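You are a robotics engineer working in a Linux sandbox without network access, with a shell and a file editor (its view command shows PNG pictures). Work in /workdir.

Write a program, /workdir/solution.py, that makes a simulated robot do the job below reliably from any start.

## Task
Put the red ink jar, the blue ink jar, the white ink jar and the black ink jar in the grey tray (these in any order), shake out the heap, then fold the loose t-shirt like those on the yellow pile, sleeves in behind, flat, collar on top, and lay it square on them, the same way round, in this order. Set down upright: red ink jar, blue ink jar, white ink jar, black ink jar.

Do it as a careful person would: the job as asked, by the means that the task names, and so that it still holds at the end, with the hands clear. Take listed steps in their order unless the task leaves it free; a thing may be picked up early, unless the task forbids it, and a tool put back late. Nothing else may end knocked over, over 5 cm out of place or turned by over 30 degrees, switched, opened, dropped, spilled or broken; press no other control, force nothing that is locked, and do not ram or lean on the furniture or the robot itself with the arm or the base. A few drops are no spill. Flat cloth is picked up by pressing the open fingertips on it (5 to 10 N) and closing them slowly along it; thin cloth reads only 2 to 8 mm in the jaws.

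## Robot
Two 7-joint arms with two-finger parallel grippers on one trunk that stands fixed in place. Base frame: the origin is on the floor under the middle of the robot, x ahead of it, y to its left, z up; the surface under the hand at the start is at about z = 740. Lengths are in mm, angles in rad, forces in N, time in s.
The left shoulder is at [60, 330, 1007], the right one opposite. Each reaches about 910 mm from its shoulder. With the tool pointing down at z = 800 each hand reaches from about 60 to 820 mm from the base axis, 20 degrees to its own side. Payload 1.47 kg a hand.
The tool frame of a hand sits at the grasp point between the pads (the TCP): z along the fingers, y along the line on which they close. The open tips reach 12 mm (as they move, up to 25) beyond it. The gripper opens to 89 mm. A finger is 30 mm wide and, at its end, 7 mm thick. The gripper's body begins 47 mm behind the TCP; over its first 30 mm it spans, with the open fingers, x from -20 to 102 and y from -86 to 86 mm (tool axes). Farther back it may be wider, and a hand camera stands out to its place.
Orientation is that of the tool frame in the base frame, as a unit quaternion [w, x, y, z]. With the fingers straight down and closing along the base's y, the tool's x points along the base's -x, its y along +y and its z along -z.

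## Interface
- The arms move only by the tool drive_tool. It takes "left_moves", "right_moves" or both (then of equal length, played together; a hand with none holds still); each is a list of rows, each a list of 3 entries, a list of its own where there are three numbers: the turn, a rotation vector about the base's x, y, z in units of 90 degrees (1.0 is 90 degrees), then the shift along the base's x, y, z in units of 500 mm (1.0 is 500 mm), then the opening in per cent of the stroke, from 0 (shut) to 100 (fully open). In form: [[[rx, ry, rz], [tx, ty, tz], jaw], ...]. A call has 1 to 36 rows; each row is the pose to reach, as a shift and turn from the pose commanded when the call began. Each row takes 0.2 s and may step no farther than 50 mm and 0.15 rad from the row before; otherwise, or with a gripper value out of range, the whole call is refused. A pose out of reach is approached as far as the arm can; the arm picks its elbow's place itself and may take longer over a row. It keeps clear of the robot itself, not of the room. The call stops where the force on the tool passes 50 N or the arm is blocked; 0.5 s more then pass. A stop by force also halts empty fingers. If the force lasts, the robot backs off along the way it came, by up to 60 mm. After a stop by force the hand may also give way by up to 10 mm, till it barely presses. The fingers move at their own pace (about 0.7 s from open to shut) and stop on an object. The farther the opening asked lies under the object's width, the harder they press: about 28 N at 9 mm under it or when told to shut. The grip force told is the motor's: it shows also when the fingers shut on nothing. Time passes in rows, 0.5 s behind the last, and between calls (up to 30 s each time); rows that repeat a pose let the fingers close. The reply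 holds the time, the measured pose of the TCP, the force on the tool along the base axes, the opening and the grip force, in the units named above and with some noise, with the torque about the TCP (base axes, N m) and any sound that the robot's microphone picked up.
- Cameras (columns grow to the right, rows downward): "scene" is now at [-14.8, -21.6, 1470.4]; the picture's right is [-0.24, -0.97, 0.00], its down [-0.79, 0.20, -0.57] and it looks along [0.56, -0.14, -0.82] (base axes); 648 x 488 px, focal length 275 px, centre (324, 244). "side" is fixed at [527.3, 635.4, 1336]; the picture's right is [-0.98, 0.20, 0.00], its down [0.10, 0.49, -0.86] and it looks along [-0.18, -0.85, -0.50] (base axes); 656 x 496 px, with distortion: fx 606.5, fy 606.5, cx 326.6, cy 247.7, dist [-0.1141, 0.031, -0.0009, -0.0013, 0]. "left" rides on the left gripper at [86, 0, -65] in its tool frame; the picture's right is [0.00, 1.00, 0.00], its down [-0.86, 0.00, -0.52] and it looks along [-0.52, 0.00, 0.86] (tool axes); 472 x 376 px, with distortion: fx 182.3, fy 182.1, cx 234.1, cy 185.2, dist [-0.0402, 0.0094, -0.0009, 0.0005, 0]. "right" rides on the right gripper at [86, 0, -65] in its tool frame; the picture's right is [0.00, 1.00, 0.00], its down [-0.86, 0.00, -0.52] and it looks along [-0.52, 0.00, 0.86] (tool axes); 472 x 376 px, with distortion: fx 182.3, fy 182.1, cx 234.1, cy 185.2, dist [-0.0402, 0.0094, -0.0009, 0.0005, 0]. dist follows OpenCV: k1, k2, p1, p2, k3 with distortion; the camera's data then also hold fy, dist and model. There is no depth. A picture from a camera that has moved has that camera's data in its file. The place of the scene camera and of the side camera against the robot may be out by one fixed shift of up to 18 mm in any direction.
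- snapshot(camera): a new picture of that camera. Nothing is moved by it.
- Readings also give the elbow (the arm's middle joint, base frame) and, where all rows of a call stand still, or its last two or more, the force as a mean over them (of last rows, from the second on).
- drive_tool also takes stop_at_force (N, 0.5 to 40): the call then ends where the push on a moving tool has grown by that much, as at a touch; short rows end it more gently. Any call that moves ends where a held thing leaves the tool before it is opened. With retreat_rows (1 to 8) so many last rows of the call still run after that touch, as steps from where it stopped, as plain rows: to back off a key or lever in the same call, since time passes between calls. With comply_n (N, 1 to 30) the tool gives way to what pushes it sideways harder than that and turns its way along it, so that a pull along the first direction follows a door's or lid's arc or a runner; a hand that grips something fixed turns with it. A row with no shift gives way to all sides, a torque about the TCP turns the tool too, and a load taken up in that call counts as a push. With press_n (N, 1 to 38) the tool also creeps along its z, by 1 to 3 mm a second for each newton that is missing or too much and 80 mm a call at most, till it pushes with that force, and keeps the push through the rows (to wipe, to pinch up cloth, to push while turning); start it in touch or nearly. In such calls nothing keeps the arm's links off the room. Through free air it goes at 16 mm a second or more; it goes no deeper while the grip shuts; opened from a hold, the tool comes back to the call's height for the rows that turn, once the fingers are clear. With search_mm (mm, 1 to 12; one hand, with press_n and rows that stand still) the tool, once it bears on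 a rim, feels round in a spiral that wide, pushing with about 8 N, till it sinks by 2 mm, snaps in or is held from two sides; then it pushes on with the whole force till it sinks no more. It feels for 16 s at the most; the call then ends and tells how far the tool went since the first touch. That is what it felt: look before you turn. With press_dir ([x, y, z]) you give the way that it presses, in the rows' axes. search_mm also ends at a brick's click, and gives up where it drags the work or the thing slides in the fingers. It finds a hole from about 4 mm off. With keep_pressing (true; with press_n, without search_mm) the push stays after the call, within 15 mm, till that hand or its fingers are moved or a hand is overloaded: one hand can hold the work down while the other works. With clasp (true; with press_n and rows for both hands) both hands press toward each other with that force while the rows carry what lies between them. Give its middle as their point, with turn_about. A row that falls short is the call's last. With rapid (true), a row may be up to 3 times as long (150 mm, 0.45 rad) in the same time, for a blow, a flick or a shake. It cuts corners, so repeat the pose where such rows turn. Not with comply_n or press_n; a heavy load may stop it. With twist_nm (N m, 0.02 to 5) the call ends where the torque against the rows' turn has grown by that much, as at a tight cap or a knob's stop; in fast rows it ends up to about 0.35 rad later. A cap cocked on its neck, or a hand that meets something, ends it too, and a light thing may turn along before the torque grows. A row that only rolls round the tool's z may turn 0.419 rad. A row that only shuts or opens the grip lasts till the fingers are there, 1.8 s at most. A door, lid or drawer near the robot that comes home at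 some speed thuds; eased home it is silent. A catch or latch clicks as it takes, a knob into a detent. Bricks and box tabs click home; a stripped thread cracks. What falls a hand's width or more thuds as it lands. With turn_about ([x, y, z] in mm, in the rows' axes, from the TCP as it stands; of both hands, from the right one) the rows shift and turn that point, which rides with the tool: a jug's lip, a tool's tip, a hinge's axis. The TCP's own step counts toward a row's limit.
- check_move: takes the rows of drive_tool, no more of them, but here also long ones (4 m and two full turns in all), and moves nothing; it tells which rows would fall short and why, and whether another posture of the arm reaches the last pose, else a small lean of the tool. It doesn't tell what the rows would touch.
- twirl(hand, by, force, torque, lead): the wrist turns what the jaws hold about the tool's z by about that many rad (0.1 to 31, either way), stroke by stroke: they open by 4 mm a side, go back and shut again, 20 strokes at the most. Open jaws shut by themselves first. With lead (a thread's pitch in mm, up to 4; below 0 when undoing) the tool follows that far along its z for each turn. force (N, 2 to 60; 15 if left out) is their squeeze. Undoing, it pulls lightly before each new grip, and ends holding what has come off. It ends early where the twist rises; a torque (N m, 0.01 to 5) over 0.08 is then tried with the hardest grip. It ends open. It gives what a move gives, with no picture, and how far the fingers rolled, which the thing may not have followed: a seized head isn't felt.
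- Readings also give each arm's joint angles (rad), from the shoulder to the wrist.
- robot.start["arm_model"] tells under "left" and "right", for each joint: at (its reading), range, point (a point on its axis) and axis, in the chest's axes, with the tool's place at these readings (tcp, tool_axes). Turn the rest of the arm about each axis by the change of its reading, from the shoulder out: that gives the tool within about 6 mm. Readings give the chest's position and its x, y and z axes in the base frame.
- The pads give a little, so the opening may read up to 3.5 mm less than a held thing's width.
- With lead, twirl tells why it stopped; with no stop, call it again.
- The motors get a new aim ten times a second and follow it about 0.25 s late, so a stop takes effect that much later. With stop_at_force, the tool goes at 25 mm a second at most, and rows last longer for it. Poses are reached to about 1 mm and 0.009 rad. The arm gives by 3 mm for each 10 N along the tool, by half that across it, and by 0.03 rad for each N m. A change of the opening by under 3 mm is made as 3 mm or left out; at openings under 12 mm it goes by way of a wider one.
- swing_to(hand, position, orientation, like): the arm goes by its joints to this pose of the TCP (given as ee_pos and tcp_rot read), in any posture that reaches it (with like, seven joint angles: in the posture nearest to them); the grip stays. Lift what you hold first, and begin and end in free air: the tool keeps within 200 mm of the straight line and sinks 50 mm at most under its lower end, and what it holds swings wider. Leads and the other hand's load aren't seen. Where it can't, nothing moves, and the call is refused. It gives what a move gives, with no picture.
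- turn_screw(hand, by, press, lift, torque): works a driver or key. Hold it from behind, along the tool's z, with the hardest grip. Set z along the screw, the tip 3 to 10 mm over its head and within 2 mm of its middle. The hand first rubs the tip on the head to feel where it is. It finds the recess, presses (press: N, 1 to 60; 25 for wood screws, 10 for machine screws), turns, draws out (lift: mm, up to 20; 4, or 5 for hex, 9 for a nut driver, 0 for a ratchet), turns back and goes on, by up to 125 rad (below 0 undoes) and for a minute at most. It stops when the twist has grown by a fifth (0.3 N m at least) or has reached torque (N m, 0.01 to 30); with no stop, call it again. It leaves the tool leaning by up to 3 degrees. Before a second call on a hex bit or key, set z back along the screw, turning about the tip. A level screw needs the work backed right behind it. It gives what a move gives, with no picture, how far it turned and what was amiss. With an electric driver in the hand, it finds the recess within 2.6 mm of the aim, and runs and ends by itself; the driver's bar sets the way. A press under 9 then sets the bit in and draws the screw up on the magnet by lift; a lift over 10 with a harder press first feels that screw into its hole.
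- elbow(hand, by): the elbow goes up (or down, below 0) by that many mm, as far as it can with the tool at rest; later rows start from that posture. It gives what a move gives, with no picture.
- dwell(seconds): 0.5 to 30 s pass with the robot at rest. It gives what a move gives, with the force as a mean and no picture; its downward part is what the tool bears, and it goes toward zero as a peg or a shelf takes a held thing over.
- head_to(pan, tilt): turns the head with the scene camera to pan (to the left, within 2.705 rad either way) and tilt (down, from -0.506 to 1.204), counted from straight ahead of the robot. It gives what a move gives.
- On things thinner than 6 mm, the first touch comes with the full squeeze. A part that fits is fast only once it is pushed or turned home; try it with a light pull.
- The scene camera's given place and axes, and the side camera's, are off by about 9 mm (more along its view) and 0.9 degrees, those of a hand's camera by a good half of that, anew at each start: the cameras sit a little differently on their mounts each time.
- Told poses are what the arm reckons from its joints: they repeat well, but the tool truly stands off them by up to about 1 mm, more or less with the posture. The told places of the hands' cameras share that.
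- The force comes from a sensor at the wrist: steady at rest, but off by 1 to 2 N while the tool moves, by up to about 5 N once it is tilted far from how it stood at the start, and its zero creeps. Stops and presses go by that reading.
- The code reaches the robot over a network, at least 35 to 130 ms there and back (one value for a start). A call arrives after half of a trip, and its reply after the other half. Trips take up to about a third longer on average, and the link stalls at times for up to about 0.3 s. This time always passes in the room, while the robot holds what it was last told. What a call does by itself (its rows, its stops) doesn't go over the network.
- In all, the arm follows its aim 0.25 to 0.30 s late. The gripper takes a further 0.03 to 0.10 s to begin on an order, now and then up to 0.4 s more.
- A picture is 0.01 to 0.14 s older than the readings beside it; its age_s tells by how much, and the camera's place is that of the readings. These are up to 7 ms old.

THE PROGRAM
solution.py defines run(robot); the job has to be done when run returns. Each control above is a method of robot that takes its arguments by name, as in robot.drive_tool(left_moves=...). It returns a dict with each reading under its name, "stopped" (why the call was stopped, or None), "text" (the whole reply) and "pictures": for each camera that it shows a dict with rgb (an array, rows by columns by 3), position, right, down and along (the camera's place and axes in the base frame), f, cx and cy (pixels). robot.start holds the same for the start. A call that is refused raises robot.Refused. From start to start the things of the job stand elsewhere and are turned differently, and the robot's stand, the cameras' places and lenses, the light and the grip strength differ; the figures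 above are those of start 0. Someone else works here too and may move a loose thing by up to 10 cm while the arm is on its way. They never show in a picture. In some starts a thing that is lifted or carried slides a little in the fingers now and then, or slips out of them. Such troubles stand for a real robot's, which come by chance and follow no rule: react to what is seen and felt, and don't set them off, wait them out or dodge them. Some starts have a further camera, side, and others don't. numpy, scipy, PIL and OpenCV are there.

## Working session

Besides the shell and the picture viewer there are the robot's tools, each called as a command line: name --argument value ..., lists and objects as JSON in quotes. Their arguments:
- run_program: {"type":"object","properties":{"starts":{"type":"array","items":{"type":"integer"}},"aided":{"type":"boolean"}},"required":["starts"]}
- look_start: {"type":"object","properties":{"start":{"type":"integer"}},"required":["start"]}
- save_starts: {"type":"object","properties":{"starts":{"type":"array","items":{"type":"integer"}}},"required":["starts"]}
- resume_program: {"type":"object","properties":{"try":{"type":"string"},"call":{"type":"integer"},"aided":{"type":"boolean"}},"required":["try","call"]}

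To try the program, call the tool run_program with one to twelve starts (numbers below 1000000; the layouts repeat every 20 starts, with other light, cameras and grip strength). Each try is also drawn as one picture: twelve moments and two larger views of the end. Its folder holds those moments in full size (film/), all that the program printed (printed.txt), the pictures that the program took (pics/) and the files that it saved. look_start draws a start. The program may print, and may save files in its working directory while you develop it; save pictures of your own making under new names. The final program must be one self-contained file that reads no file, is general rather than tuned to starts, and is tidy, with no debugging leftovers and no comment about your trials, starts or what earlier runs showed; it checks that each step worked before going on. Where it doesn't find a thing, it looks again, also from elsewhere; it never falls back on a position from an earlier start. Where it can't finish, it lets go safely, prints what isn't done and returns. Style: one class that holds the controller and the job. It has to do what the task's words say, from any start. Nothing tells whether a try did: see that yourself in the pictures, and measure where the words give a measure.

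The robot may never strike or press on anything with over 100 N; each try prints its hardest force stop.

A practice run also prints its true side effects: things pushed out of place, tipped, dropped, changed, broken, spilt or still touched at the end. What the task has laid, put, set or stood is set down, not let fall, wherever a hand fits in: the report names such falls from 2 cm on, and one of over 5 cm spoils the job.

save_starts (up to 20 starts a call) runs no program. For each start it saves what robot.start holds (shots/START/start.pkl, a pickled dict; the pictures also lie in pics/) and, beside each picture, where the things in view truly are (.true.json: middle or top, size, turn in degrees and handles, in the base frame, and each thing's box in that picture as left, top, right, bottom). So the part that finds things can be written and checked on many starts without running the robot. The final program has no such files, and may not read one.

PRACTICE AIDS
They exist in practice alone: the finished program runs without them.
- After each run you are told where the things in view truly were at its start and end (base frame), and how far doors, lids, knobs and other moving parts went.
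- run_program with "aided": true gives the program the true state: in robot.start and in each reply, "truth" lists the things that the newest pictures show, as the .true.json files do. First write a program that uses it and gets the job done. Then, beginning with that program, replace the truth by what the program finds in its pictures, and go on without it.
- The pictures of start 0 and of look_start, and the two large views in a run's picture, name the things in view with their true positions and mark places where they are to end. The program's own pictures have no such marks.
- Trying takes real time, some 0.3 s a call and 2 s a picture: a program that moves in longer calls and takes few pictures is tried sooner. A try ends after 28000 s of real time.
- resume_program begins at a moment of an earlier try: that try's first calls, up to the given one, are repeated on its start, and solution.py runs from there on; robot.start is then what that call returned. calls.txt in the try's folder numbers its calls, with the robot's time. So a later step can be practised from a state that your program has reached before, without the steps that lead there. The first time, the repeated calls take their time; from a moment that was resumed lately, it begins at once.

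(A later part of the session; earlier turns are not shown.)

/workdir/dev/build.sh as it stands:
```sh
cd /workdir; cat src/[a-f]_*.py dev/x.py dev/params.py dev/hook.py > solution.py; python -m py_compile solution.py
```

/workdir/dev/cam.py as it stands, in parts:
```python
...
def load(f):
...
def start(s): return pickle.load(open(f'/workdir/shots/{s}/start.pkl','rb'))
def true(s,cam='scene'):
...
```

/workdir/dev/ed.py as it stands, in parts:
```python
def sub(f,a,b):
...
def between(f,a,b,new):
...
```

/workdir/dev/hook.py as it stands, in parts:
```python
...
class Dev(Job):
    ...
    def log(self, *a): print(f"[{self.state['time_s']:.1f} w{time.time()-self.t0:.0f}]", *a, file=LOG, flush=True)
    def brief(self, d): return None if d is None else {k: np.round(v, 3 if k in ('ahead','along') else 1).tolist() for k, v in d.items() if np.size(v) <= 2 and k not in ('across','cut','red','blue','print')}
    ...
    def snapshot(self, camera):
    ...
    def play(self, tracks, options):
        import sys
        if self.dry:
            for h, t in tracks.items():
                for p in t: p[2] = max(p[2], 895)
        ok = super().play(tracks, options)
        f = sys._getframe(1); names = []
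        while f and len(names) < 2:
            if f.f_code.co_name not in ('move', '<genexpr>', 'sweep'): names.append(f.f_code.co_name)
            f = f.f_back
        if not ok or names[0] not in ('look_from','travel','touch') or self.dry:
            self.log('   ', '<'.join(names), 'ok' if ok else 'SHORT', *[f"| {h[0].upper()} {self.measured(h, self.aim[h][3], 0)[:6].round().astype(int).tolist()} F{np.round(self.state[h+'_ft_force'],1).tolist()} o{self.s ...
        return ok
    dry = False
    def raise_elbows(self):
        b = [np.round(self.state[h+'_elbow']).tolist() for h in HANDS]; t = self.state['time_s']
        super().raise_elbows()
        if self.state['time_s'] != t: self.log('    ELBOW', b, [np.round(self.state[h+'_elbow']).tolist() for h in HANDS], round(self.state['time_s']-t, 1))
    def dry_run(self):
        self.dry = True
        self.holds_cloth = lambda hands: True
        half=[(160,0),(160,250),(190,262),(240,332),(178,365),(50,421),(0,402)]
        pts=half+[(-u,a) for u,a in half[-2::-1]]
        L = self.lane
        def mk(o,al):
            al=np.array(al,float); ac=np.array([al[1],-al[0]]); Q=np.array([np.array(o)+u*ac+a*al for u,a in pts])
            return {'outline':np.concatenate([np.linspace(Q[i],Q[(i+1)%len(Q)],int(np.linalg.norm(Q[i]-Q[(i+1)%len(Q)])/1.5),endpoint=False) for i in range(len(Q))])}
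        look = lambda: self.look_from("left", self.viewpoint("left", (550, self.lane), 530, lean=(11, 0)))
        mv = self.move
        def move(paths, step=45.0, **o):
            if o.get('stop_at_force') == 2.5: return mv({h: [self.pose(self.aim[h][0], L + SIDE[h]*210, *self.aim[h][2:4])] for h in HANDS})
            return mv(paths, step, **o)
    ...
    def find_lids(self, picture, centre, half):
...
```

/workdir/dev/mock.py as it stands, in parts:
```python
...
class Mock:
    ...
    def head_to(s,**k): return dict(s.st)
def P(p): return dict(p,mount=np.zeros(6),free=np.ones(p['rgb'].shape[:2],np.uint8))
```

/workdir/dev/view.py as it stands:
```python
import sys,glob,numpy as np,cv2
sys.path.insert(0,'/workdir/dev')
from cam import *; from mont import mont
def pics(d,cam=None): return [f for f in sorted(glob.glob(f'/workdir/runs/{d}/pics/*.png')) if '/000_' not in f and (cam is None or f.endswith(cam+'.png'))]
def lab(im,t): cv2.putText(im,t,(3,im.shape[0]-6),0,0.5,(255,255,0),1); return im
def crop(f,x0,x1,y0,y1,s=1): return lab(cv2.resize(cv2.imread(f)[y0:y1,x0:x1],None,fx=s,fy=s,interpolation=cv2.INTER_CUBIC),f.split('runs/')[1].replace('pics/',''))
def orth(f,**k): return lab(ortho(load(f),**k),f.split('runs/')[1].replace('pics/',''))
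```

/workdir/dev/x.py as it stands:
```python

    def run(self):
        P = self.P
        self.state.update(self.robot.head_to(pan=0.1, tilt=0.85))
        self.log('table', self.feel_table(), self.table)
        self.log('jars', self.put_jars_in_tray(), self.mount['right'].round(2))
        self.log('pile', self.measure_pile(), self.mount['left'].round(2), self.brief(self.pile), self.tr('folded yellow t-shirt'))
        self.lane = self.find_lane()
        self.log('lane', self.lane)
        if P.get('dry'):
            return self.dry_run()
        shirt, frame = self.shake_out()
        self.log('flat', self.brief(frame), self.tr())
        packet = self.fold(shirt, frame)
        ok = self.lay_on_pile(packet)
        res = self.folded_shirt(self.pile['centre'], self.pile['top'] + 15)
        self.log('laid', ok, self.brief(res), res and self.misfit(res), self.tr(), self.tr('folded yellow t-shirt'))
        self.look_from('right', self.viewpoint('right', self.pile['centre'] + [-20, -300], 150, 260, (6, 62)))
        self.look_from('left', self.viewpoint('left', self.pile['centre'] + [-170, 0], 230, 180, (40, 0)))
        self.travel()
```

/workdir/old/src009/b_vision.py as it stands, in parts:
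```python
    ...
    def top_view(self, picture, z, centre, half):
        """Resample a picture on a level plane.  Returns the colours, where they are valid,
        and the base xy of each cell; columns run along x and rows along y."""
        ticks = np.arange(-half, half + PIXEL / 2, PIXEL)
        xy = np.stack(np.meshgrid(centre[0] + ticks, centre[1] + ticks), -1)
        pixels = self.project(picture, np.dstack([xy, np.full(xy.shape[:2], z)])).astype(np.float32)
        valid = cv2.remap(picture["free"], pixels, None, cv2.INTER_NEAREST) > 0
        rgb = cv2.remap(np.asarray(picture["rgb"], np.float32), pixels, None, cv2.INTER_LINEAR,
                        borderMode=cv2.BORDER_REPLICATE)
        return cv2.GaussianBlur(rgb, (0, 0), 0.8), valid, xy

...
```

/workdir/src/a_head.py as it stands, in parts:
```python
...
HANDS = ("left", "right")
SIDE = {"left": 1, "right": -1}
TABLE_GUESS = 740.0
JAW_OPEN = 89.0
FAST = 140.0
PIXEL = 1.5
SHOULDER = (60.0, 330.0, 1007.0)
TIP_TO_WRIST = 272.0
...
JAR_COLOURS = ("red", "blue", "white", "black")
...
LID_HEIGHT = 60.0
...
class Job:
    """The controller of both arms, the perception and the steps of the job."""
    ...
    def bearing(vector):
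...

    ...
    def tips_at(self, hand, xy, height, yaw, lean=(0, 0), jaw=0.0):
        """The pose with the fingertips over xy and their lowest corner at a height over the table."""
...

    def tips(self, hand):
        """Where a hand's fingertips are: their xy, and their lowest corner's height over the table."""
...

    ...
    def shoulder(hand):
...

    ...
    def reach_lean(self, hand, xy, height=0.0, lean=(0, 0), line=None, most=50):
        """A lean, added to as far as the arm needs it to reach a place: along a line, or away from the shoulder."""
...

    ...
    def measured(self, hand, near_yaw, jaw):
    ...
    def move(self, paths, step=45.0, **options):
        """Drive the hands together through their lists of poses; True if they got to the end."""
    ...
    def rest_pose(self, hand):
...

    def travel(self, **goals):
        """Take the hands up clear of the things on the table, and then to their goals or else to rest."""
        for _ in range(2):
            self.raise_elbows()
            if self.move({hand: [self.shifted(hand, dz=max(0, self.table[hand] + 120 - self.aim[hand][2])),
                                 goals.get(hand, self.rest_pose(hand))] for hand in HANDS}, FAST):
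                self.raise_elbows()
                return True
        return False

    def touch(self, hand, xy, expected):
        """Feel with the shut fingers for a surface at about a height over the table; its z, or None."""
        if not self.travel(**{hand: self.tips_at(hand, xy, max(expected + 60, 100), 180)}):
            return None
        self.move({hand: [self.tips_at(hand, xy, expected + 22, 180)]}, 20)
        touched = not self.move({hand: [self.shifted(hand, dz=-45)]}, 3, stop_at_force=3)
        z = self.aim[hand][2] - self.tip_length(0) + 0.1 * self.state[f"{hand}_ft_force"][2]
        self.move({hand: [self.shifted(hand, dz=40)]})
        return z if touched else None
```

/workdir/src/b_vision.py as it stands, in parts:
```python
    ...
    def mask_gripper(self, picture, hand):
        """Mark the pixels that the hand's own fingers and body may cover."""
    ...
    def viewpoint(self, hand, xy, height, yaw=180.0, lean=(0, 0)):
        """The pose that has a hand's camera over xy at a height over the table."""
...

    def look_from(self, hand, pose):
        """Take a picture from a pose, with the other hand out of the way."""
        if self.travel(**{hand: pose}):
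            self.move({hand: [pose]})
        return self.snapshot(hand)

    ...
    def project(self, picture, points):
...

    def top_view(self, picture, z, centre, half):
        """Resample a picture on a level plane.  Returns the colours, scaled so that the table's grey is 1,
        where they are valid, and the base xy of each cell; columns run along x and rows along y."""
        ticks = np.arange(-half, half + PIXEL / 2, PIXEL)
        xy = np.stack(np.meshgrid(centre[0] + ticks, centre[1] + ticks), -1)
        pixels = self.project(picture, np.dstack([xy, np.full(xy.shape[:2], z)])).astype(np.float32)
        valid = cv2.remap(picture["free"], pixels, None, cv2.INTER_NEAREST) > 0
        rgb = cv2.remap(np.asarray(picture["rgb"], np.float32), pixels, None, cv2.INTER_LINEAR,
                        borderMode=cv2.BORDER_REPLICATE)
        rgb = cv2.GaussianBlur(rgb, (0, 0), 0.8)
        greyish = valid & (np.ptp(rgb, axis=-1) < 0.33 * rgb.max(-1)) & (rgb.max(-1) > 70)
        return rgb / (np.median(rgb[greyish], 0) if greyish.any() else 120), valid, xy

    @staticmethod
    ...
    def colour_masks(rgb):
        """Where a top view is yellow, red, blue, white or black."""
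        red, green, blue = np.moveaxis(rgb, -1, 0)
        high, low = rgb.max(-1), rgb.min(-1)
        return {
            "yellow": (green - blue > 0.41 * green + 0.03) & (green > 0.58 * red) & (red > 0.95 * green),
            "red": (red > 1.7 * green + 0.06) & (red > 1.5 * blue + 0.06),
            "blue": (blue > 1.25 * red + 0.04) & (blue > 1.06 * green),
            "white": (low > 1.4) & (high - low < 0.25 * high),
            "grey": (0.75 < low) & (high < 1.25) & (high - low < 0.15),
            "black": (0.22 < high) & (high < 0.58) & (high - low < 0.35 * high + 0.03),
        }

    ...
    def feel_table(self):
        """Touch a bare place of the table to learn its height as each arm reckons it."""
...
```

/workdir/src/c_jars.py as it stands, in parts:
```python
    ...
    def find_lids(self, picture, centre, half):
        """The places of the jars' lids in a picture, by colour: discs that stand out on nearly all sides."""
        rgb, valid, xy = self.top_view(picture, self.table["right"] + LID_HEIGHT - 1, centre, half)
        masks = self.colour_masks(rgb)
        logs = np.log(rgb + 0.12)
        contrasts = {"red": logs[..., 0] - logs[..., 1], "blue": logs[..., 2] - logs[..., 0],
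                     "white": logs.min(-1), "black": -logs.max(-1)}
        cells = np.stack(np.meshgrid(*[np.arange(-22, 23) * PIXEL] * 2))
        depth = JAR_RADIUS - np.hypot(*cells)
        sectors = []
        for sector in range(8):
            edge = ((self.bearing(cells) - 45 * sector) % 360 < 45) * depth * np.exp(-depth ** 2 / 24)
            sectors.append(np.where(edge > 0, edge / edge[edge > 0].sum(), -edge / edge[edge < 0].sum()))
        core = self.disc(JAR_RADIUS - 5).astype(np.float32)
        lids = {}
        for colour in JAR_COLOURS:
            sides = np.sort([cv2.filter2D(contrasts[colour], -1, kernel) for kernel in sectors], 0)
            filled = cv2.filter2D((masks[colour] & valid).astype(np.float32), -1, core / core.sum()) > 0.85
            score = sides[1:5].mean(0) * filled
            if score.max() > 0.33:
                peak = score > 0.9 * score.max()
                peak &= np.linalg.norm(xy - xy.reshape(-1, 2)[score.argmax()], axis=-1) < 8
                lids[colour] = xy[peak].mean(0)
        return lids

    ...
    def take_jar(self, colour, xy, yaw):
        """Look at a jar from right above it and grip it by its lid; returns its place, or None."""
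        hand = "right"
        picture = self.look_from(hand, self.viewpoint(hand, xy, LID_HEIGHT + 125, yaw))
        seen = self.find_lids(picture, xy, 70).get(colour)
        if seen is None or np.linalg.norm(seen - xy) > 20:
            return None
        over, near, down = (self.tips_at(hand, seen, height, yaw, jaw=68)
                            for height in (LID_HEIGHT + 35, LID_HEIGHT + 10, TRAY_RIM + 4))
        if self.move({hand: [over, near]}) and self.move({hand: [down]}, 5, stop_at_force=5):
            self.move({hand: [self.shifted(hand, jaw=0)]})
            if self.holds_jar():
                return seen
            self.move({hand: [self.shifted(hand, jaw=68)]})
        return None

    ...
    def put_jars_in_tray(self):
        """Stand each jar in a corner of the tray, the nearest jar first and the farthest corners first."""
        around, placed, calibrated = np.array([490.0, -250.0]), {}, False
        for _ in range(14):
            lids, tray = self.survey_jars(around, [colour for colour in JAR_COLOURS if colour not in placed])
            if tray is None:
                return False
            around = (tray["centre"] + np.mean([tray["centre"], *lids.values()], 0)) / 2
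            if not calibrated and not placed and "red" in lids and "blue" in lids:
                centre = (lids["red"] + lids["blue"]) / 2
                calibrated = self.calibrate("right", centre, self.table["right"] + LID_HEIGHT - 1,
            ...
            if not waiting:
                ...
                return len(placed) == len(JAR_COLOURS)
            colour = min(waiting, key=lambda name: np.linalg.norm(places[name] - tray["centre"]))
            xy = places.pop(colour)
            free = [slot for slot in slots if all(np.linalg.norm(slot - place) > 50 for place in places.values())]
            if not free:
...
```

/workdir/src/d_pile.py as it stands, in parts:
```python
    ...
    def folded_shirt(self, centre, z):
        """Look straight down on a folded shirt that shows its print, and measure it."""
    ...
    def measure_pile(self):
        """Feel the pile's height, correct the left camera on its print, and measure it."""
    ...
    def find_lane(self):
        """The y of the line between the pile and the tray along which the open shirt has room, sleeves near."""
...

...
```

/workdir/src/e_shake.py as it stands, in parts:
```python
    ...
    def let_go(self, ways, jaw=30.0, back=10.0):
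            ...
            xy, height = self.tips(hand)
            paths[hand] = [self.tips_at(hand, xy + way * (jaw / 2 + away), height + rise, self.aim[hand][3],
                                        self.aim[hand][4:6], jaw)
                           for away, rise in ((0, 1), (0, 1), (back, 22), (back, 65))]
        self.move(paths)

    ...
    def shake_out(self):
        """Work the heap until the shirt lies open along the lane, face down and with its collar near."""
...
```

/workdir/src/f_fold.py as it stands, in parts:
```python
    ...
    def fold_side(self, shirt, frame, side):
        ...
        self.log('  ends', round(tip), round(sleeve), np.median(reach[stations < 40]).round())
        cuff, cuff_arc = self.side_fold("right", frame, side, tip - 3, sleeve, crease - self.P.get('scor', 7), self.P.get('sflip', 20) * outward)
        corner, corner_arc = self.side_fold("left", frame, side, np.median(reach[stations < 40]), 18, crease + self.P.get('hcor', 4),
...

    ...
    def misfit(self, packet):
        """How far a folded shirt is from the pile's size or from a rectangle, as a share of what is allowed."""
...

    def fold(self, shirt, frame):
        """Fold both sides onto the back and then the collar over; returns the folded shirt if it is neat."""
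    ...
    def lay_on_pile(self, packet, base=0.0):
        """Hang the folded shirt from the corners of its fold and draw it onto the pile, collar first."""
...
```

```bash
cd /workdir; cat dev/mont.py dev/mock.py dev/ed.py; python - <<'E'
from PIL import Image
fs=['runs/011_start0/pics/084_right.png','runs/011_start0/pics/091_right.png','runs/011_start0/pics/080_right.png','runs/011_start0/pics/064_right.png']
im=Image.new('RGB',(944,752))
for i,f in enumerate(fs): im.paste(Image.open(f),(472*(i%2),376*(i//2)))
im.save('/tmp/a.png')
E
```

```text
import sys, cv2, numpy as np
def mont(files,out,cols=4,scale=1.0):
    ims=[cv2.imread(f) if isinstance(f,str) else f for f in files]
    ims=[cv2.resize(i,None,fx=scale,fy=scale,interpolation=cv2.INTER_AREA if scale<1 else cv2.INTER_CUBIC) for i in ims]
    h=max(i.shape[0] for i in ims); w=max(i.shape[1] for i in ims)
    rows=(len(ims)+cols-1)//cols
    M=np.zeros((rows*h,cols*w,3),np.uint8)
    for k,i in enumerate(ims):
        r,c=divmod(k,cols); M[r*h:r*h+i.shape[0],c*w:c*w+i.shape[1]]=i
        if isinstance(files[k],str): cv2.putText(M,files[k][-28:],(c*w+3,r*h+14),0,0.45,(0,255,0),1)
    cv2.imwrite(out,M)
if __name__=='__main__':
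    mont(sys.argv[4:],sys.argv[1],int(sys.argv[2]),float(sys.argv[3]))
import sys; sys.path.insert(0,'/workdir/dev'); sys.path.insert(0,'/workdir')
import numpy as np, os
from view import *
from scipy.spatial.transform import Rotation as Rot
os.makedirs('/tmp/mock',exist_ok=True); os.chdir('/tmp/mock')
import solution
class Mock:
    class Refused(Exception): pass
    def __init__(s,k=0):
        s.start=start(k); s.st=dict(s.start); s.t=0; s.pics=[]; s.cloth=3.0
    def drive_tool(s,left_moves=None,right_moves=None,rapid=False,**kw):
        for h,m in (('left',left_moves),('right',right_moves)):
            if m is None: continue
            assert 1<=len(m)<=36
            p0=np.array(s.st[h+'_ee_pos'],float); w,x,y,z=s.st[h+'_tcp_rot']; r0=Rot.from_quat([x,y,z,w]); pp,rp=p0,r0
            for r,t,j in m:
                p=p0+np.array(t)*500; R=Rot.from_rotvec(np.array(r)*np.pi/2)*r0
                assert np.linalg.norm(p-pp)<=(150 if rapid else 50) and (R*rp.inv()).magnitude()<=(.45 if rapid else .15),(h,p-pp,(R*rp.inv()).magnitude())
                fz=R.apply([0,0,1]); w_=p-fz*247-[60,330 if h=='left' else -330,1007]; d=np.hypot(w_@fz,np.linalg.norm(np.cross(w_,fz))-76)
                if d>s.worst: print('   far',h,p.round(),round(d))
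                pp,rp=p,R
            x,y,z,w=rp.as_quat(); s.st[h+'_ee_pos']=pp; s.st[h+'_tcp_rot']=[w,x,y,z]; s.st[h+'_opening']=max(j*.89,s.cloth)
        s.st['time_s']+=0.2*len(left_moves or right_moves)+0.6
        return dict(s.st,stopped=None)
    worst=642
    def snapshot(s,camera): return dict(s.st,pictures={camera:s.pics.pop(0) if s.pics else s.start['pictures'][camera]})
    def elbow(s,**k): return dict(s.st)
    def head_to(s,**k): return dict(s.st)
def P(p): return dict(p,mount=np.zeros(6),free=np.ones(p['rgb'].shape[:2],np.uint8))
def sub(f,a,b):
    f='/workdir/'+f; s=open(f).read(); assert s.count(a)==1,(f,a,s.count(a)); open(f,'w').write(s.replace(a,b))
def between(f,a,b,new):
    f='/workdir/'+f; s=open(f).read(); i=s.index(a); j=s.index(b,i) if b else len(s); open(f,'w').write(s[:i]+new+s[j:])
```

View /tmp/a.png

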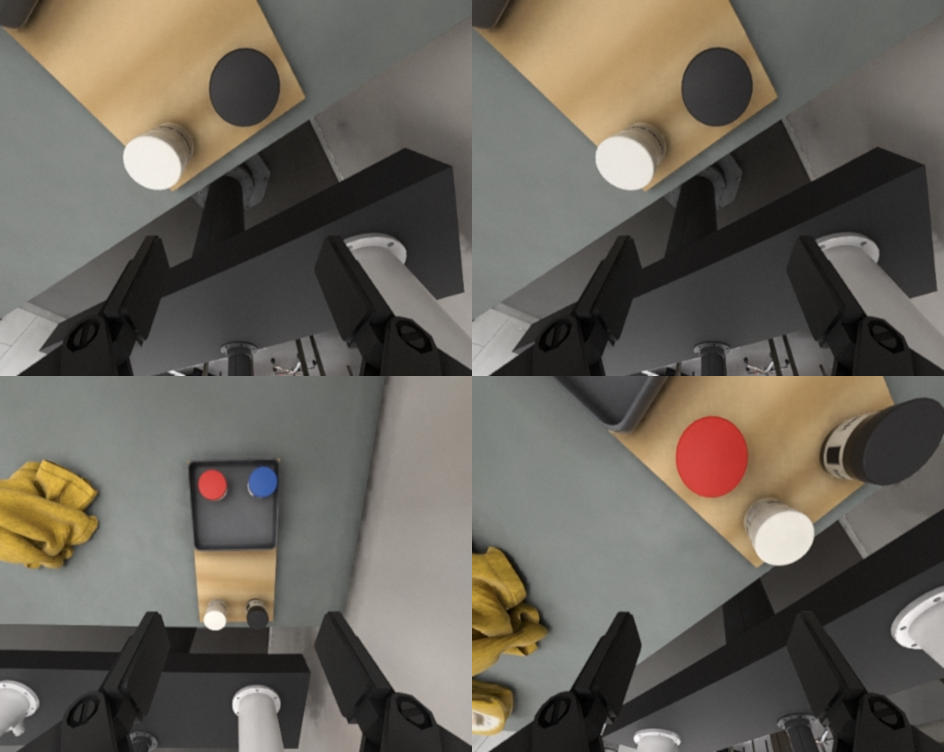

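```bash
cd /workdir; cat > dev/t1.py <<'E'
import sys; sys.path.insert(0,'/workdir/dev')
from mock import *
np.set_printoptions(suppress=True,precision=2,linewidth=200)
J=solution.Job(Mock(0)); J.log=lambda *a:None
def pic(f,hand='right'):
    p=load('/workdir/'+f); p=P(p)
    ax=np.array([p['right'],p['down'],p['along']])
    T=np.array([[0,1,0],[-.857,0,-.515],[-.515,0,.857]]); R=ax.T@T
    u,_,v=np.linalg.svd(R); R=u@v
    x,y,z,w=Rot.from_matrix(R).as_quat()
    J.state[hand+'_tcp_rot']=[w,x,y,z]; J.state[hand+'_ee_pos']=p['position']-R@[86,0,-65]; J.state[hand+'_opening']=89
    J.mask_gripper(p,hand); return p
if __name__=='__main__':
    import glob
    for s in (0,1,3,14,18,19):
        for f in sorted(glob.glob(f'/workdir/runs/011_start{s}/pics/*right.png'))[6:16]:
            p=pic(f[9:])
            if p['position'][2]>950: continue
            c=p['position'][:2]
            rgb,v,xy=J.top_view(p,799,c,70)
            print(s,f[-13:],c.round(),rgb[47,47],{k:(x-c).round(1) for k,x in J.find_lids(p,c,70).items()})
E
python dev/t1.py | head -12; python - <<'E'
import pickle,numpy as np
S=pickle.load(open('/workdir/shots/0/start.pkl','rb'))
for h in ('left','right'):
    m=S['arm_model'][h]; print(h,np.round(m['range'],2).tolist())
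E
```

```text
0 045_right.png [ 427. -318.] [0.67 0.99 1.74] {'blue': array([ 1.8, -3.8]), 'black': array([-69.2,  -6.2])}
0 064_right.png [ 427. -238.] [1.55 0.5  0.47] {'red': array([-5.3,  0.3])}
0 084_right.png [ 360. -319.] [0.63 0.61 0.63] {'black': array([-69.4,  -6.7])}
0 091_right.png [ 361. -319.] [0.63 0.6  0.63] {'black': array([-69.4,  -6.7])}
1 047_right.png [ 437. -226.] [1.58 0.5  0.49] {'red': array([-2.3,  2.2]), 'white': array([-69.1,   7.7]), 'black': array([-69.6, -68.5])}
1 067_right.png [ 430. -307.] [0.6  0.91 1.66] {'blue': array([-2.5,  3.1]), 'black': array([-69.6,   8. ])}
1 088_right.png [ 362. -299.] [0.57 0.55 0.59] {}
1 095_right.png [ 363. -301.] [0.56 0.54 0.59] {}
3 047_right.png [ 444. -215.] [1.51 0.42 0.38] {'red': array([5. , 0.5]), 'blue': array([ -3. , -69.5]), 'white': array([-68.7,   9.3]), 'black': array([-69.2, -69.2])}
3 068_right.png [ 435. -295.] [0.5  0.82 1.5 ] {'blue': array([6.5, 1.6]), 'black': array([-64.9,   9.3])}
3 088_right.png [ 368. -287.] [0.51 0.49 0.51] {'white': array([ 5.8, 68.8]), 'black': array([-1.8, -7. ])}
3 108_right.png [ 378. -209.] [1.82 1.78 1.82] {'white': array([-0.2,  2.3])}
left [[-3.05, 3.05], [-2.02, 2.06], [-3.05, 3.05], [-0.05, 3.16], [-3.05, 3.05], [-1.66, 3.11], [-3.05, 3.05]]
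right [[-3.05, 3.05], [-2.02, 2.06], [-3.05, 3.05], [-0.05, 3.16], [-3.05, 3.05], [-1.66, 3.11], [-3.05, 3.05]]
```

```bash
cd /workdir; python - <<'E'
import sys; sys.path.insert(0,'dev')
from ed import *
sub('src/b_vision.py','''        rgb = cv2.GaussianBlur(rgb, (0, 0), 0.8)
        greyish = valid & (np.ptp(rgb, axis=-1) < 0.33 * rgb.max(-1)) & (rgb.max(-1) > 70)
        return rgb / (np.median(rgb[greyish], 0) if greyish.any() else 120), valid, xy
''','''        return cv2.GaussianBlur(rgb, (0, 0), 0.8) / self.table_grey(picture), valid, xy
''')
between('src/b_vision.py','''    def top_view(self''','''        return cv2.GaussianBlur''','''    def sample(self, picture, xy, z):
        """A picture's colours at a grid of places on a level plane, and where it shows them."""
        pixels = self.project(picture, np.dstack([xy, np.full(xy.shape[:2], z)])).astype(np.float32)
        rgb = cv2.remap(np.asarray(picture["rgb"], np.float32), pixels, None, cv2.INTER_LINEAR,
                        borderMode=cv2.BORDER_REPLICATE)
        return rgb, cv2.remap(picture["free"], pixels, None, cv2.INTER_NEAREST) > 0

    def table_grey(self, picture):
        """The colour in which a picture shows the bare table."""
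        grid = np.stack(np.meshgrid(np.arange(330, 800, 5.0), np.arange(-420, 500, 5.0)), -1)
        rgb, valid = self.sample(picture, grid, TABLE_GUESS)
        greyish = valid & (np.ptp(rgb, axis=-1) < 0.33 * rgb.max(-1)) & (rgb.max(-1) > 50)
        return np.median(rgb[greyish], 0) if greyish.any() else np.full(3, 120, np.float32)

    def top_view(self, picture, z, centre, half):
        """Resample a picture on a level plane.  Returns the colours, scaled so that the table's grey is 1,
        where they are valid, and the base xy of each cell; columns run along x and rows along y."""
        ticks = np.arange(-half, half + PIXEL / 2, PIXEL)
        xy = np.stack(np.meshgrid(centre[0] + ticks, centre[1] + ticks), -1)
        rgb, valid = self.sample(picture, xy, z)
''')
sub('src/b_vision.py','(0.22 < high) & (high < 0.58)','(0.22 < high) & (high < 0.78)')
sub('src/c_jars.py','''            filled = cv2.filter2D((masks[colour] & valid).astype(np.float32), -1, core / core.sum()) > 0.85
''','''            filled = cv2.filter2D((masks[colour] & valid).astype(np.float32), -1, core / core.sum(),
                                  borderType=cv2.BORDER_CONSTANT) > 0.85
''')
E
sh dev/build.sh; cat > dev/t2.py <<'E'
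import sys; sys.path.insert(0,'/workdir/dev')
from t1 import *
import glob,json
for s in (0,1,3,4,6,7,9,13,14,16,18,19):
    tr={t['name'].split()[0]:np.array(t['centre'][:2]) for f in glob.glob(f'/workdir/shots/{s}/pics/*scene.true.json') for t in json.load(open(f)) if 'jar' in t['name']}
    out=[]
    for f in sorted(glob.glob(f'/workdir/runs/011_start{s}/pics/*right.png'))[1:17]:
        p=pic(f[9:])
        if p['position'][1]>-100 or p['position'][0]>700: continue
        c=p['position'][:2]; near=p['position'][2]<950
        if not near and abs(p['position'][2]-1099)>5: continue
        l=J.find_lids(p,c if near else c-[45,0],70 if near else 260)
        out.append(('N' if near else 'S')+''.join(f"{k[0] if k!='black' else 'k'}{int(np.linalg.norm(x-tr[k]))}" for k,x in l.items())+(f"/{J.top_view(p,799,c,70)[0][47,47].max():.2f}" if near else ''))
    print(s,J.table_grey(p).round(),' '.join(out))
E
ls shots/0/pics; python dev/t2.py
```

```text
000_left.json
000_left.png
000_left.true.json
000_right.json
000_right.png
000_right.true.json
000_scene.json
000_scene.png
000_scene.true.json
000_side.json
000_side.png
000_side.true.jsonTraceback (most recent call last):
  File "/workdir/dev/t2.py", line 5, in <module>
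    tr={t['name'].split()[0]:np.array(t['centre'][:2]) for f in glob.glob(f'/workdir/shots/{s}/pics/*scene.true.json') for t in json.load(open(f)) if 'jar' in t['name']}
                                                                                                                                                               ~^^^^^^^^
TypeError: string indices must be integers, not 'str'
```

```bash
cd /workdir; head -c 400 shots/0/pics/000_scene.true.json; sed -i "s/for t in json.load(open(f)) if/for t in json.load(open(f))['things'] if/" dev/t2.py; python dev/t2.py
```

```text
{"time_s": 0.0, "things": [{"name": "red ink jar", "centre": [425.0, -236.0, 774.0], "size": [42.0, 42.0, 51.0], "yaw": -179.0, "tilt": 0, "foot_top_z": [749.0, 800.0], "box": [345, 235, 360, 255]}, {"name": "jar tray", "top": [556.0, -273.0, 753.0], "size": [144.0, 144.0], "yaw": -89.0}, {"name": "blue ink jar", "centre": [427.0, -316.0, 774.0], "size": [42.0, 42.0, 51.0], "yaw": -139.0, "tilt": Traceback (most recent call last):
  File "/workdir/dev/t2.py", line 5, in <module>
    tr={t['name'].split()[0]:np.array(t['centre'][:2]) for f in glob.glob(f'/workdir/shots/{s}/pics/*scene.true.json') for t in json.load(open(f))['things'] if 'jar' in t['name']}
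                                      ~^^^^^^^^^^
KeyError: 'centre'
```

```bash
cd /workdir; sed -i "s/if 'jar' in t/if 'ink jar' in t/" dev/t2.py; python dev/t2.py
```

```text
0 [139. 143. 139.] Sr10b12w14k9 Sr9b11w13k9 Nb6/1.69 Sr10b161w14k9 Nr4/1.52 Sr158b160w15k9 Nk4/0.47 Sr157b160w16k9 Nk4/0.47 Sr157b160w15k8 Nk5/0.47
1 [107. 115. 113.] Sr4b1w3k6 Sr4b2w3k6 Nr3/1.57 Sr162b2w3k6 Nb3/1.29 Sr162b164w3k6 Nk3/0.45 Sr162b164w3k8 Nk2/0.45 Sr162b164w3k9 Nk2/0.46
3 [124. 124. 112.] Sr3b3w1k3 Sr3b2w1k5 Nr6/1.77 Sr171b3w1k3 Nb7k12/1.50 Sr170b170w1k5 Nk7/0.35 Sr170b170w2 Nw6/2.00 Sr169b169w168
4 [139. 134. 122.] Sr6b5w7k9 Sr8b7w8k11 Nr0/1.71 Sr170b7w8k11 Nb0k8/1.49 Sr170b171w8k11 Nk1/0.48 Sr170b171w9k260 Nw1/1.87 Sr170b171w172k226
6 [128. 135. 127.] Sr3b4w3k4 Sr2b4w3k5 Nr4/1.81 Sr159b4w3k5 Nb6/1.33 Sr159b163w3k5 Nk4/0.48 Sr159b163w3 Nw4/1.99 Sr159b163w162
7 [106. 113. 110.] Sr3b7w3k5 Sr2b5w3k4 Nb8/1.58 Sr2b155w3k4 Nr8/1.53 Sr157b156w3k4 Nk8/0.38 Sr157b156w2 Nw7/2.24 Sr157b156w159
9 [119. 127. 121.] Sr6b5w4 Sr5b4w5k4 Sr7b5w6k7 Nr5/1.40 Sr170b5w31k6 Nb5/1.17 Sr170b164w31k7 Nw36k4/0.40 Sr170b164w30 N/1.40 Sr170b164w170k224
13 [126. 138. 136.] Sr2b1w1k4 Sr2b1w2k4 Nb5k11/1.53 Sr2b166w2k4 Nr4/1.89 Sr169b165w2k5 Nk5/1.29 Sr169b165w2 Nw7/1.74 Sr169b164w166
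14 [133. 140. 130.] Sr6b4w5k6 Sr6b4w5k7 Nb2/1.24 Sr6b173w6k7 Nr2/1.47 Sr168b173w6k8 Nk2/0.43 Sr168b172w5k8 Nk2/0.45 Sr168b172w5k8 Nk2/0.44
16 [127. 129. 119.] Sr8b7w8k11 Sr9b7w8k11 Nr2/1.55 Sr172b7w8k10 Nb4/1.48 Sr172b172w9k11 Nk3/0.47 Sr172b172w9 Nw3/2.07 Sr172b172w173
18 [144. 136. 122.] Sr10b9w6k13 Sr9b9w6k14 Nr10w13/1.73 Sr180b9w6k13 Nb11k13/1.55 Sr179b179w5k14 Nk12/0.42 Sr178b179w4k14 Nk12/0.43 Sr178b179w3k14 Nk12/0.43
19 [152. 156. 147.] Sr7b6w7k6 Sr6b6w7k6 Nr6/1.41 Sr163b5w8k6 Nb7/1.55 Sr163b165w8k6 Nk6/0.40 Sr163b165w8k6 Nk6/0.40 Sr163b165w8k6 Nk6/0.42
```

```bash
cd /workdir; sed -i 's/(0.22 < high) \& (high < 0.78)/(0.2 < high) \& (high < 0.6)/' src/b_vision.py; sh dev/build.sh; python dev/t2.py | grep '^4\|^9\|^3'; python - <<'E'
import glob,json
from PIL import Image
fs=[]
for s in (9,4):
    g=[f for f in sorted(glob.glob(f'runs/011_start{s}/pics/*right.png'))[1:18]]
    fs+=g[-5:-2]
print(fs)
im=Image.new('RGB',(472*3,752))
for i,f in enumerate(fs): im.paste(Image.open(f),(472*(i%3),376*(i//3)))
im.save('/tmp/a.png')
E
grep 'lids' runs/011_start9/log.txt | cut -c1-130 | tail -9
```

```text
3 [124. 124. 112.] Sr3b3w1k3 Sr3b2w1k5 Nr6/1.77 Sr171b3w1k3 Nb7/1.50 Sr170b170w1k5 Nk7/0.35 Sr170b170w2 Nw6/2.00 Sr169b169w168
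4 [139. 134. 122.] Sr6b5w7k9 Sr8b7w8k11 Nr0/1.71 Sr170b7w8k11 Nb0k8/1.49 Sr170b171w8k11 Nk1/0.48 Sr170b171w9 Nw1/1.87 Sr170b171w172
9 [119. 127. 121.] Sr6b5w4 Sr5b4w5k4 Sr7b5w6k7 Nr5/1.40 Sr170b5w31k6 Nb5/1.17 Sr170b164w31k7 Nw36k4/0.40 Sr170b164w30 N/1.40 Sr170b164w170
['runs/011_start9/pics/094_right.png', 'runs/011_start9/pics/110_right.png', 'runs/011_start9/pics/113_right.png', 'runs/011_start4/pics/085_right.png', 'runs/011_start4/pics/101_right.png', 'runs/011_start4/pics/104_right.png']
[46.4 w69]   lids err {'red': [-1.0, 0.0], 'blue': [-2.0, -0.0], 'white': [-3.0, 0.0], 'black': [-0.0, 1.0]}
[50.5 w75]   lids err {'red': [-1.0, -1.0], 'white': [-1.0, -1.0]}
[66.7 w102]   lids err {'red': [-1.0, 1.0], 'blue': [-1.0, -0.0], 'white': [-4.0, -0.0], 'black': [-1.0, 1.0]}
[70.8 w110]   lids err {'blue': [-1.0, -1.0], 'white': [8.0, -4.0], 'black': [0.0, -1.0]}
[86.0 w136]   lids err {'red': [-1.0, 1.0], 'blue': [-1.0, -1.0], 'white': [-4.0, 0.0], 'black': [-1.0, 1.0]}
[91.8 w145]   lids err {'white': [-2.0, -2.0], 'black': [-2.0, -3.0]}
[109.2 w177]   lids err {'red': [-1.0, 1.0], 'blue': [-1.0, -1.0], 'white': [-4.0, 1.0]}
[113.8 w184]   lids err {'white': [-1.0, -0.0]}
[130.4 w213]   lids err {'red': [-1.0, 2.0], 'blue': [-1.0, -1.0], 'white': [-3.0, 1.0]}
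```

View /tmp/a.png

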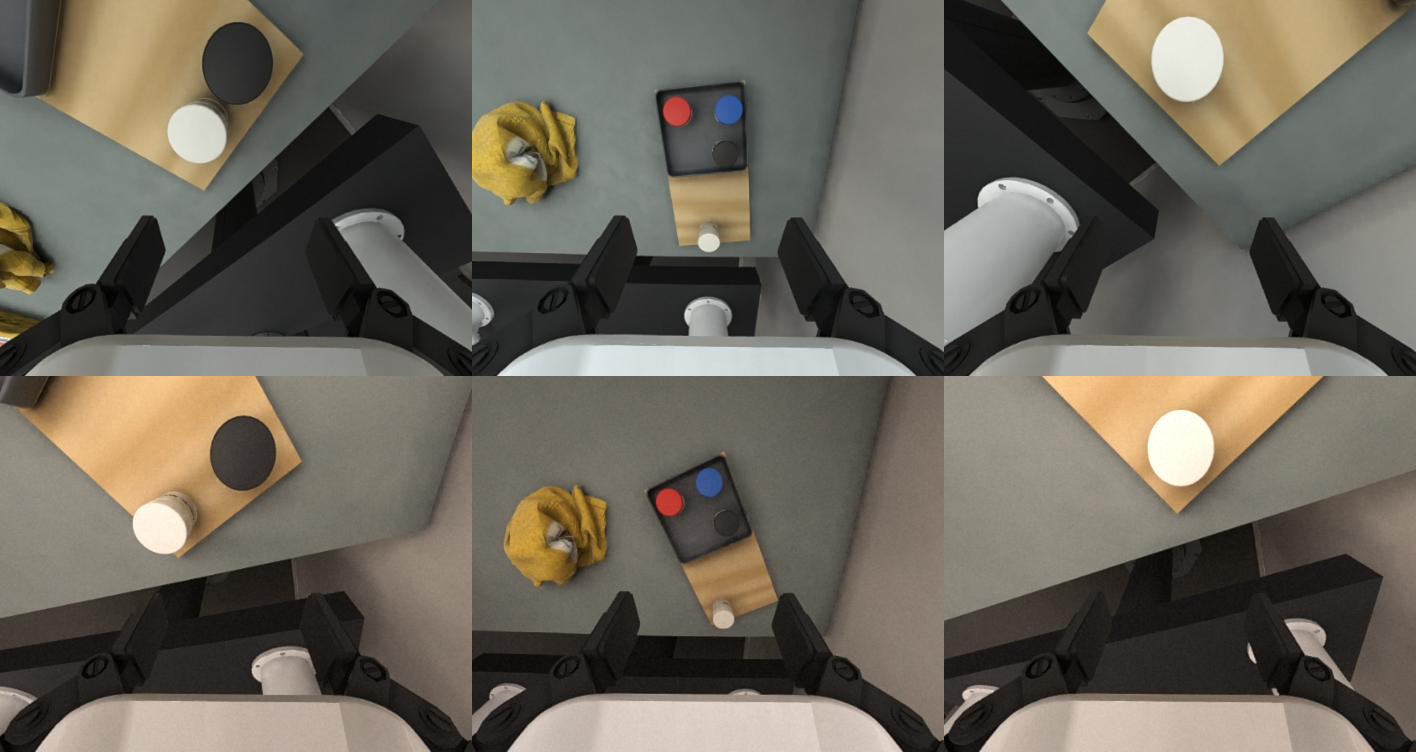

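```bash
cd /workdir; python - <<'E'
import sys; sys.path.insert(0,'dev')
from ed import *
sub('src/b_vision.py','(low > 1.4)','(low > 1.25)')
sub('src/b_vision.py','''        if self.travel(**{hand: pose}):
            self.move({hand: [pose]})
        return self.snapshot(hand)''','''        self.travel(**{hand: pose})
        return self.snapshot(hand)''')
between('src/a_head.py','''    def travel(self''','''    def touch(self''','''    def raised(self, hand, height):
        """The pose that has a hand's fingertips straight above where they are, at least at a height."""
        xy, now = self.tips(hand)
        aim, height = self.aim[hand], max(height, now)
        return self.tips_at(hand, xy, height, aim[3], self.reach_lean(hand, xy, height, aim[4:6]), aim[6])

    def swing(self, hand, goal):
        """Take an arm by its joints to a pose, in the posture that keeps its elbow up and off the wall."""
        offset = goal[:2] - self.shoulder(hand)[:2]
        turn = -SIDE[hand] * np.radians(self.bearing(offset))
        share = np.clip(np.linalg.norm(offset) / 100 - 4, 0, 1)
        like = [turn * share, 0, turn * (1 - share), 1.9, 0, 1.3, turn + SIDE[hand] * np.radians(goal[3] - 180)]
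        try:
            self.state.update(self.robot.swing_to(hand=hand, position=goal[:3].tolist(), like=[float(q) for q in like],
                                                  orientation=np.roll(self.orientation(*goal[3:6]).as_quat(), 1).tolist()))
        except self.robot.Refused:
            return
        now = self.measured(hand, goal[3], self.aim[hand][6])
        self.aim[hand] = np.r_[goal[:6], now[6]] if np.linalg.norm(now[:6] - goal[:6]) < 3 else now

    def travel(self, **goals):
        """Take the hands up clear of the things on the table, and then to their goals or else to rest."""
        goals = {hand: goals.get(hand, self.rest_pose(hand)) for hand in sorted(HANDS, key=lambda hand: hand in goals)}
        for hand in HANDS:
            if self.tips(hand)[1] < CLEAR - 10:
                self.move({hand: [self.raised(hand, CLEAR)]}, FAST)
        for hand, goal in goals.items():
            above = goal + [0, 0, max(0, self.table[hand] + CLEAR + 25 - goal[2]), 0, 0, 0, 0]
            if np.linalg.norm(above[:6] - self.aim[hand][:6]) > 5:
                self.swing(hand, above)
        return self.move({hand: [goal, goal] for hand, goal in goals.items()}, 50)

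''')
sub('src/a_head.py','FAST = 140.0\n','FAST = 140.0\nCLEAR = 135.0\n')
sub('src/a_head.py','''for hand, goal in goals.items()}, 50)''','''for hand, goal in goals.items()})''')
sub('src/c_jars.py','''        picture = self.look_from(hand, self.viewpoint(hand, xy, LID_HEIGHT + 125, yaw))
        seen = self.find_lids(picture, xy, 70).get(colour)
        if seen is None or np.linalg.norm(seen - xy) > 20:
            return None
''','''        for height in (135, 230):
            picture = self.look_from(hand, self.viewpoint(hand, xy, LID_HEIGHT + height, yaw))
            seen = self.find_lids(picture, xy, 70).get(colour)
            if seen is not None:
                break
        if seen is None or np.linalg.norm(seen - xy) > 20:
            return None
''')
sub('src/c_jars.py','''        around, placed, calibrated = np.array([490.0, -250.0]), {}, False
''','''        around, placed, calibrated = np.array([490.0, -250.0]), {}, False
        tries = dict.fromkeys(JAR_COLOURS, 0)
''')
sub('src/c_jars.py','''            colour = min(waiting, key=lambda name: np.linalg.norm(places[name] - tray["centre"]))
''','''            colour = min(waiting, key=lambda name: (tries[name] // 2, np.linalg.norm(places[name] - tray["centre"])))
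            tries[colour] += 1
''')
sub('src/e_shake.py','''            paths[hand] = [self.tips_at(hand, xy + way * (jaw / 2 + away), height + rise, self.aim[hand][3],
                                        self.aim[hand][4:6], jaw)
                           for away, rise in ((0, 1), (0, 1), (back, 22), (back, 65))]
''','''            stages = [(xy + way * (jaw / 2 + away), height + rise) for away, rise in ((0, 1), (0, 1), (back, 22), (back, 65))]
            paths[hand] = [self.tips_at(hand, *stage, self.aim[hand][3], self.reach_lean(hand, *stage, self.aim[hand][4:6]), jaw)
                           for stage in stages]
''')
sub('src/f_fold.py',"self.P.get('sflip', 20) * outward)","self.P.get('sflip', 20) * (side > 0) * outward)")
sub('dev/mock.py','''    def elbow(s''','''    def swing_to(s,hand,position,orientation,like):
        s.st[hand+'_ee_pos']=np.array(position); s.st[hand+'_tcp_rot']=orientation; s.st['time_s']+=2; s.st['text']=''
        if s.verbose: print('   swing',hand,np.round(position),np.round(like,2))
        return dict(s.st,stopped=None)
    verbose=False
    def elbow(s''')
sub('dev/hook.py','''    dry = False
''','''    dry = False
    hard = ''
    def watch(self, where):
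        import re
        m = re.search(r'hardest press[^:]*: (\\d+)', self.state.get('text', ''))
        if m and m.group(1) != self.hard: self.hard = m.group(1); self.log('    HARD', self.hard, where, [np.round(self.state[h+'_elbow']).tolist() for h in HANDS])
    def swing(self, hand, goal):
        t = self.state['time_s']; super().swing(hand, goal); self.watch('swing')
        err = np.linalg.norm(self.measured(hand, goal[3], 0)[:6] - goal[:6])
        self.log('    swing', 'ok' if err < 3 else 'SHORT', hand[0], goal[:6].round().astype(int).tolist(), round(err, 1), round(self.state['time_s'] - t, 1), np.round(self.state[hand+'_elbow']).astype(int).tolist(), np.round(self.state[hand+'_joint angles'], 1).tolist(), self.state['stopped'] or '')
''')
sub('dev/hook.py','''        if not ok or names[0]''','''        self.watch(names)
        if not ok or names[0]''')
sub('dev/hook.py',"""(self.state['stopped'] or '')[:150], '' if ok or self.state['stopped'] else self.state['text'][-260:].replace('\\n', ' '))""","""(self.state['stopped'] or '')[:110], '' if ok or self.state['stopped'] else self.state['text'][:200].replace('\\n', ' '))""")
sub('dev/hook.py','''        self.look_from('left', self.viewpoint('left', self.pile['centre'] + [-170, 0], 230, 180, (40, 0)))
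''','')
open('dev/x.py','w').write('''

    def run(self):
        P = self.P
        self.state.update(self.robot.head_to(pan=0.1, tilt=0.85))
        self.log('table', self.feel_table(), self.table)
        self.log('jars', self.put_jars_in_tray(), self.mount['right'].round(2))
        self.log('pile', self.measure_pile(), self.mount['left'].round(2), self.brief(self.pile), self.tr('folded yellow t-shirt'))
        self.lane = self.find_lane()
        self.log('lane', self.lane)
        if P.get('dry'):
            return self.dry_run()
        shirt, frame = self.shake_out()
        self.log('flat', self.brief(frame), self.tr())
        packet = self.fold(shirt, frame)
        ok = self.lay_on_pile(packet)
        res = self.folded_shirt(self.pile['centre'], self.pile['top'] + 15)
        self.log('laid', ok, self.brief(res), res and self.misfit(res), self.tr(), self.tr('folded yellow t-shirt'))
        self.look_from('right', self.viewpoint('right', self.pile['centre'] + [-20, -300], 150, 260, (6, 62)))
        self.travel()

''')
E
sh dev/build.sh; cat dev/t_mock.py; python dev/t_mock.py 2>&1 | tail; python dev/t2.py | grep '^9\|^19'; grep -n 'def ' dev/seq.py dev/stages.py; cat dev/seq.py dev/stages.py
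```

```text
import sys; sys.path.insert(0,'/workdir/dev')
from mock import *
for d,c,a in (('A',(505,425),3),('B',(519,421),29),('B',(497,436),-11)):
    J=solution.Dev(Mock(0)); J.P={'dry':d}; J.lane=60; J.travel()
    J.pile=dict(centre=np.array(c,float),ahead=J.heading(a),top=780,length=206,width=177)
    J.dry_run(); print(d,J.state['time_s'])
   far right [422. 296. 895.] 643
B 129.60000000000002
   far right [422. 296. 895.] 643
   far right [422. 296. 895.] 643
   far right [422. 296. 895.] 643
   far right [422. 296. 895.] 643
   far right [422. 296. 895.] 643
   far right [422. 296. 895.] 643
   far right [422. 296. 895.] 643
B 129.40000000000003
9 [119. 127. 121.] Sr6b5w4 Sr5b4w5k4 Sr7b5w6k7 Nr5/1.40 Sr170b5w31k6 Nb5/1.17 Sr170b164w31k7 Nw36k4/0.40 Sr170b164w30 N/1.40 Sr170b164w170
19 [152. 156. 147.] Sr7b6w7k6 Sr6b6w7k6 Nr6/1.41 Sr163b5w8k6 Nb7/1.55 Sr163b165w8k6 Nk6/0.40 Sr163b165w8k6 Nk6/0.40 Sr163b165w8k6 Nk6/0.42
dev/seq.py:3:def views(r):
dev/seq.py:10:def show(runs,first=1,cols=7,res=2.5,out='/tmp/a.png'):
dev/stages.py:3:def show(runs,out='/tmp/a.png',res=1.9,cols=6):
import sys; sys.path.insert(0,'/workdir/dev')
from view import *
def views(r):
    fs=[f for f in pics(r,'left') if load(f)['position'][2]>1230]
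    out=[]
    for f in fs:
        p=load(f)['position']
        if abs(p[0]-550)<12: out.append(f)
    return out
def show(runs,first=1,cols=7,res=2.5,out='/tmp/a.png'):
    ims=[]
    for r in runs:
        row=[lab(ortho(load(f),xr=(270,810),yr=(-230,340),res=res),r[4:]+' '+f.split('/')[-1][:3]) for f in views(r)[first:][:cols]]
        ims+=row+[np.zeros((10,10,3),np.uint8)]*(cols-len(row))
    mont(ims,out,cols)
if __name__=='__main__': show([f'{sys.argv[1]}_start{s}' for s in sys.argv[3:]],int(sys.argv[2]))
import sys,re; sys.path.insert(0,'/workdir/dev')
from view import *
def show(runs,out='/tmp/a.png',res=1.9,cols=6):
    ims=[]
    for r in runs:
        row=[]
        for f in pics(r,'left')[-cols-2:]:
            p=load(f); onpile=p['position'][1]>300
            if onpile and row and last: continue
            last=onpile
            k=dict(z=795,xr=(330,690),yr=(260,600),res=res*340/500) if onpile else dict(xr=(280,810),yr=(-180,320),res=res)
            row.append(lab(ortho(p,**k),r[4:]+' '+f.split('/')[-1][:3]))
        row=row[-cols:]
        ims+=row+[np.zeros((10,10,3),np.uint8)]*(cols-len(row))
    mont(ims,out,cols)
if __name__=='__main__': show([f'{sys.argv[1]}_start{s}' for s in sys.argv[2:]])
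```

```bash
cd /workdir; cat > dev/t3.py <<'E'
import sys; sys.path.insert(0,'/workdir/dev')
from t1 import *
import cv2
p=pic('runs/011_start9/pics/113_right.png'); c=p['position'][:2]
print(c,J.table_grey(p)); rgb,v,xy=J.top_view(p,799,c,70); print(rgb[47,47],rgb[47,10],p['rgb'][60,243],p['rgb'][150,330])
grid = np.stack(np.meshgrid(np.arange(330, 800, 5.0), np.arange(-420, 500, 5.0)), -1)
rgb, valid = J.sample(p, grid, 740); print(valid.sum()); cv2.imwrite('/tmp/a.png',cv2.resize((rgb*valid[...,None])[...,::-1],None,fx=3,fy=3))
E
python dev/t3.py
```

```text
[ 320.3 -328.1] [187.5  177.05 154.68]
[1.21 1.29 1.4 ] [0.12 0.12 0.13] [234 235 224] [102 111 106]
563[ WARN:0@0.204] global loadsave.cpp:1063 imwrite_ Unsupported depth image for selected encoder is fallbacked to CV_8U.
```

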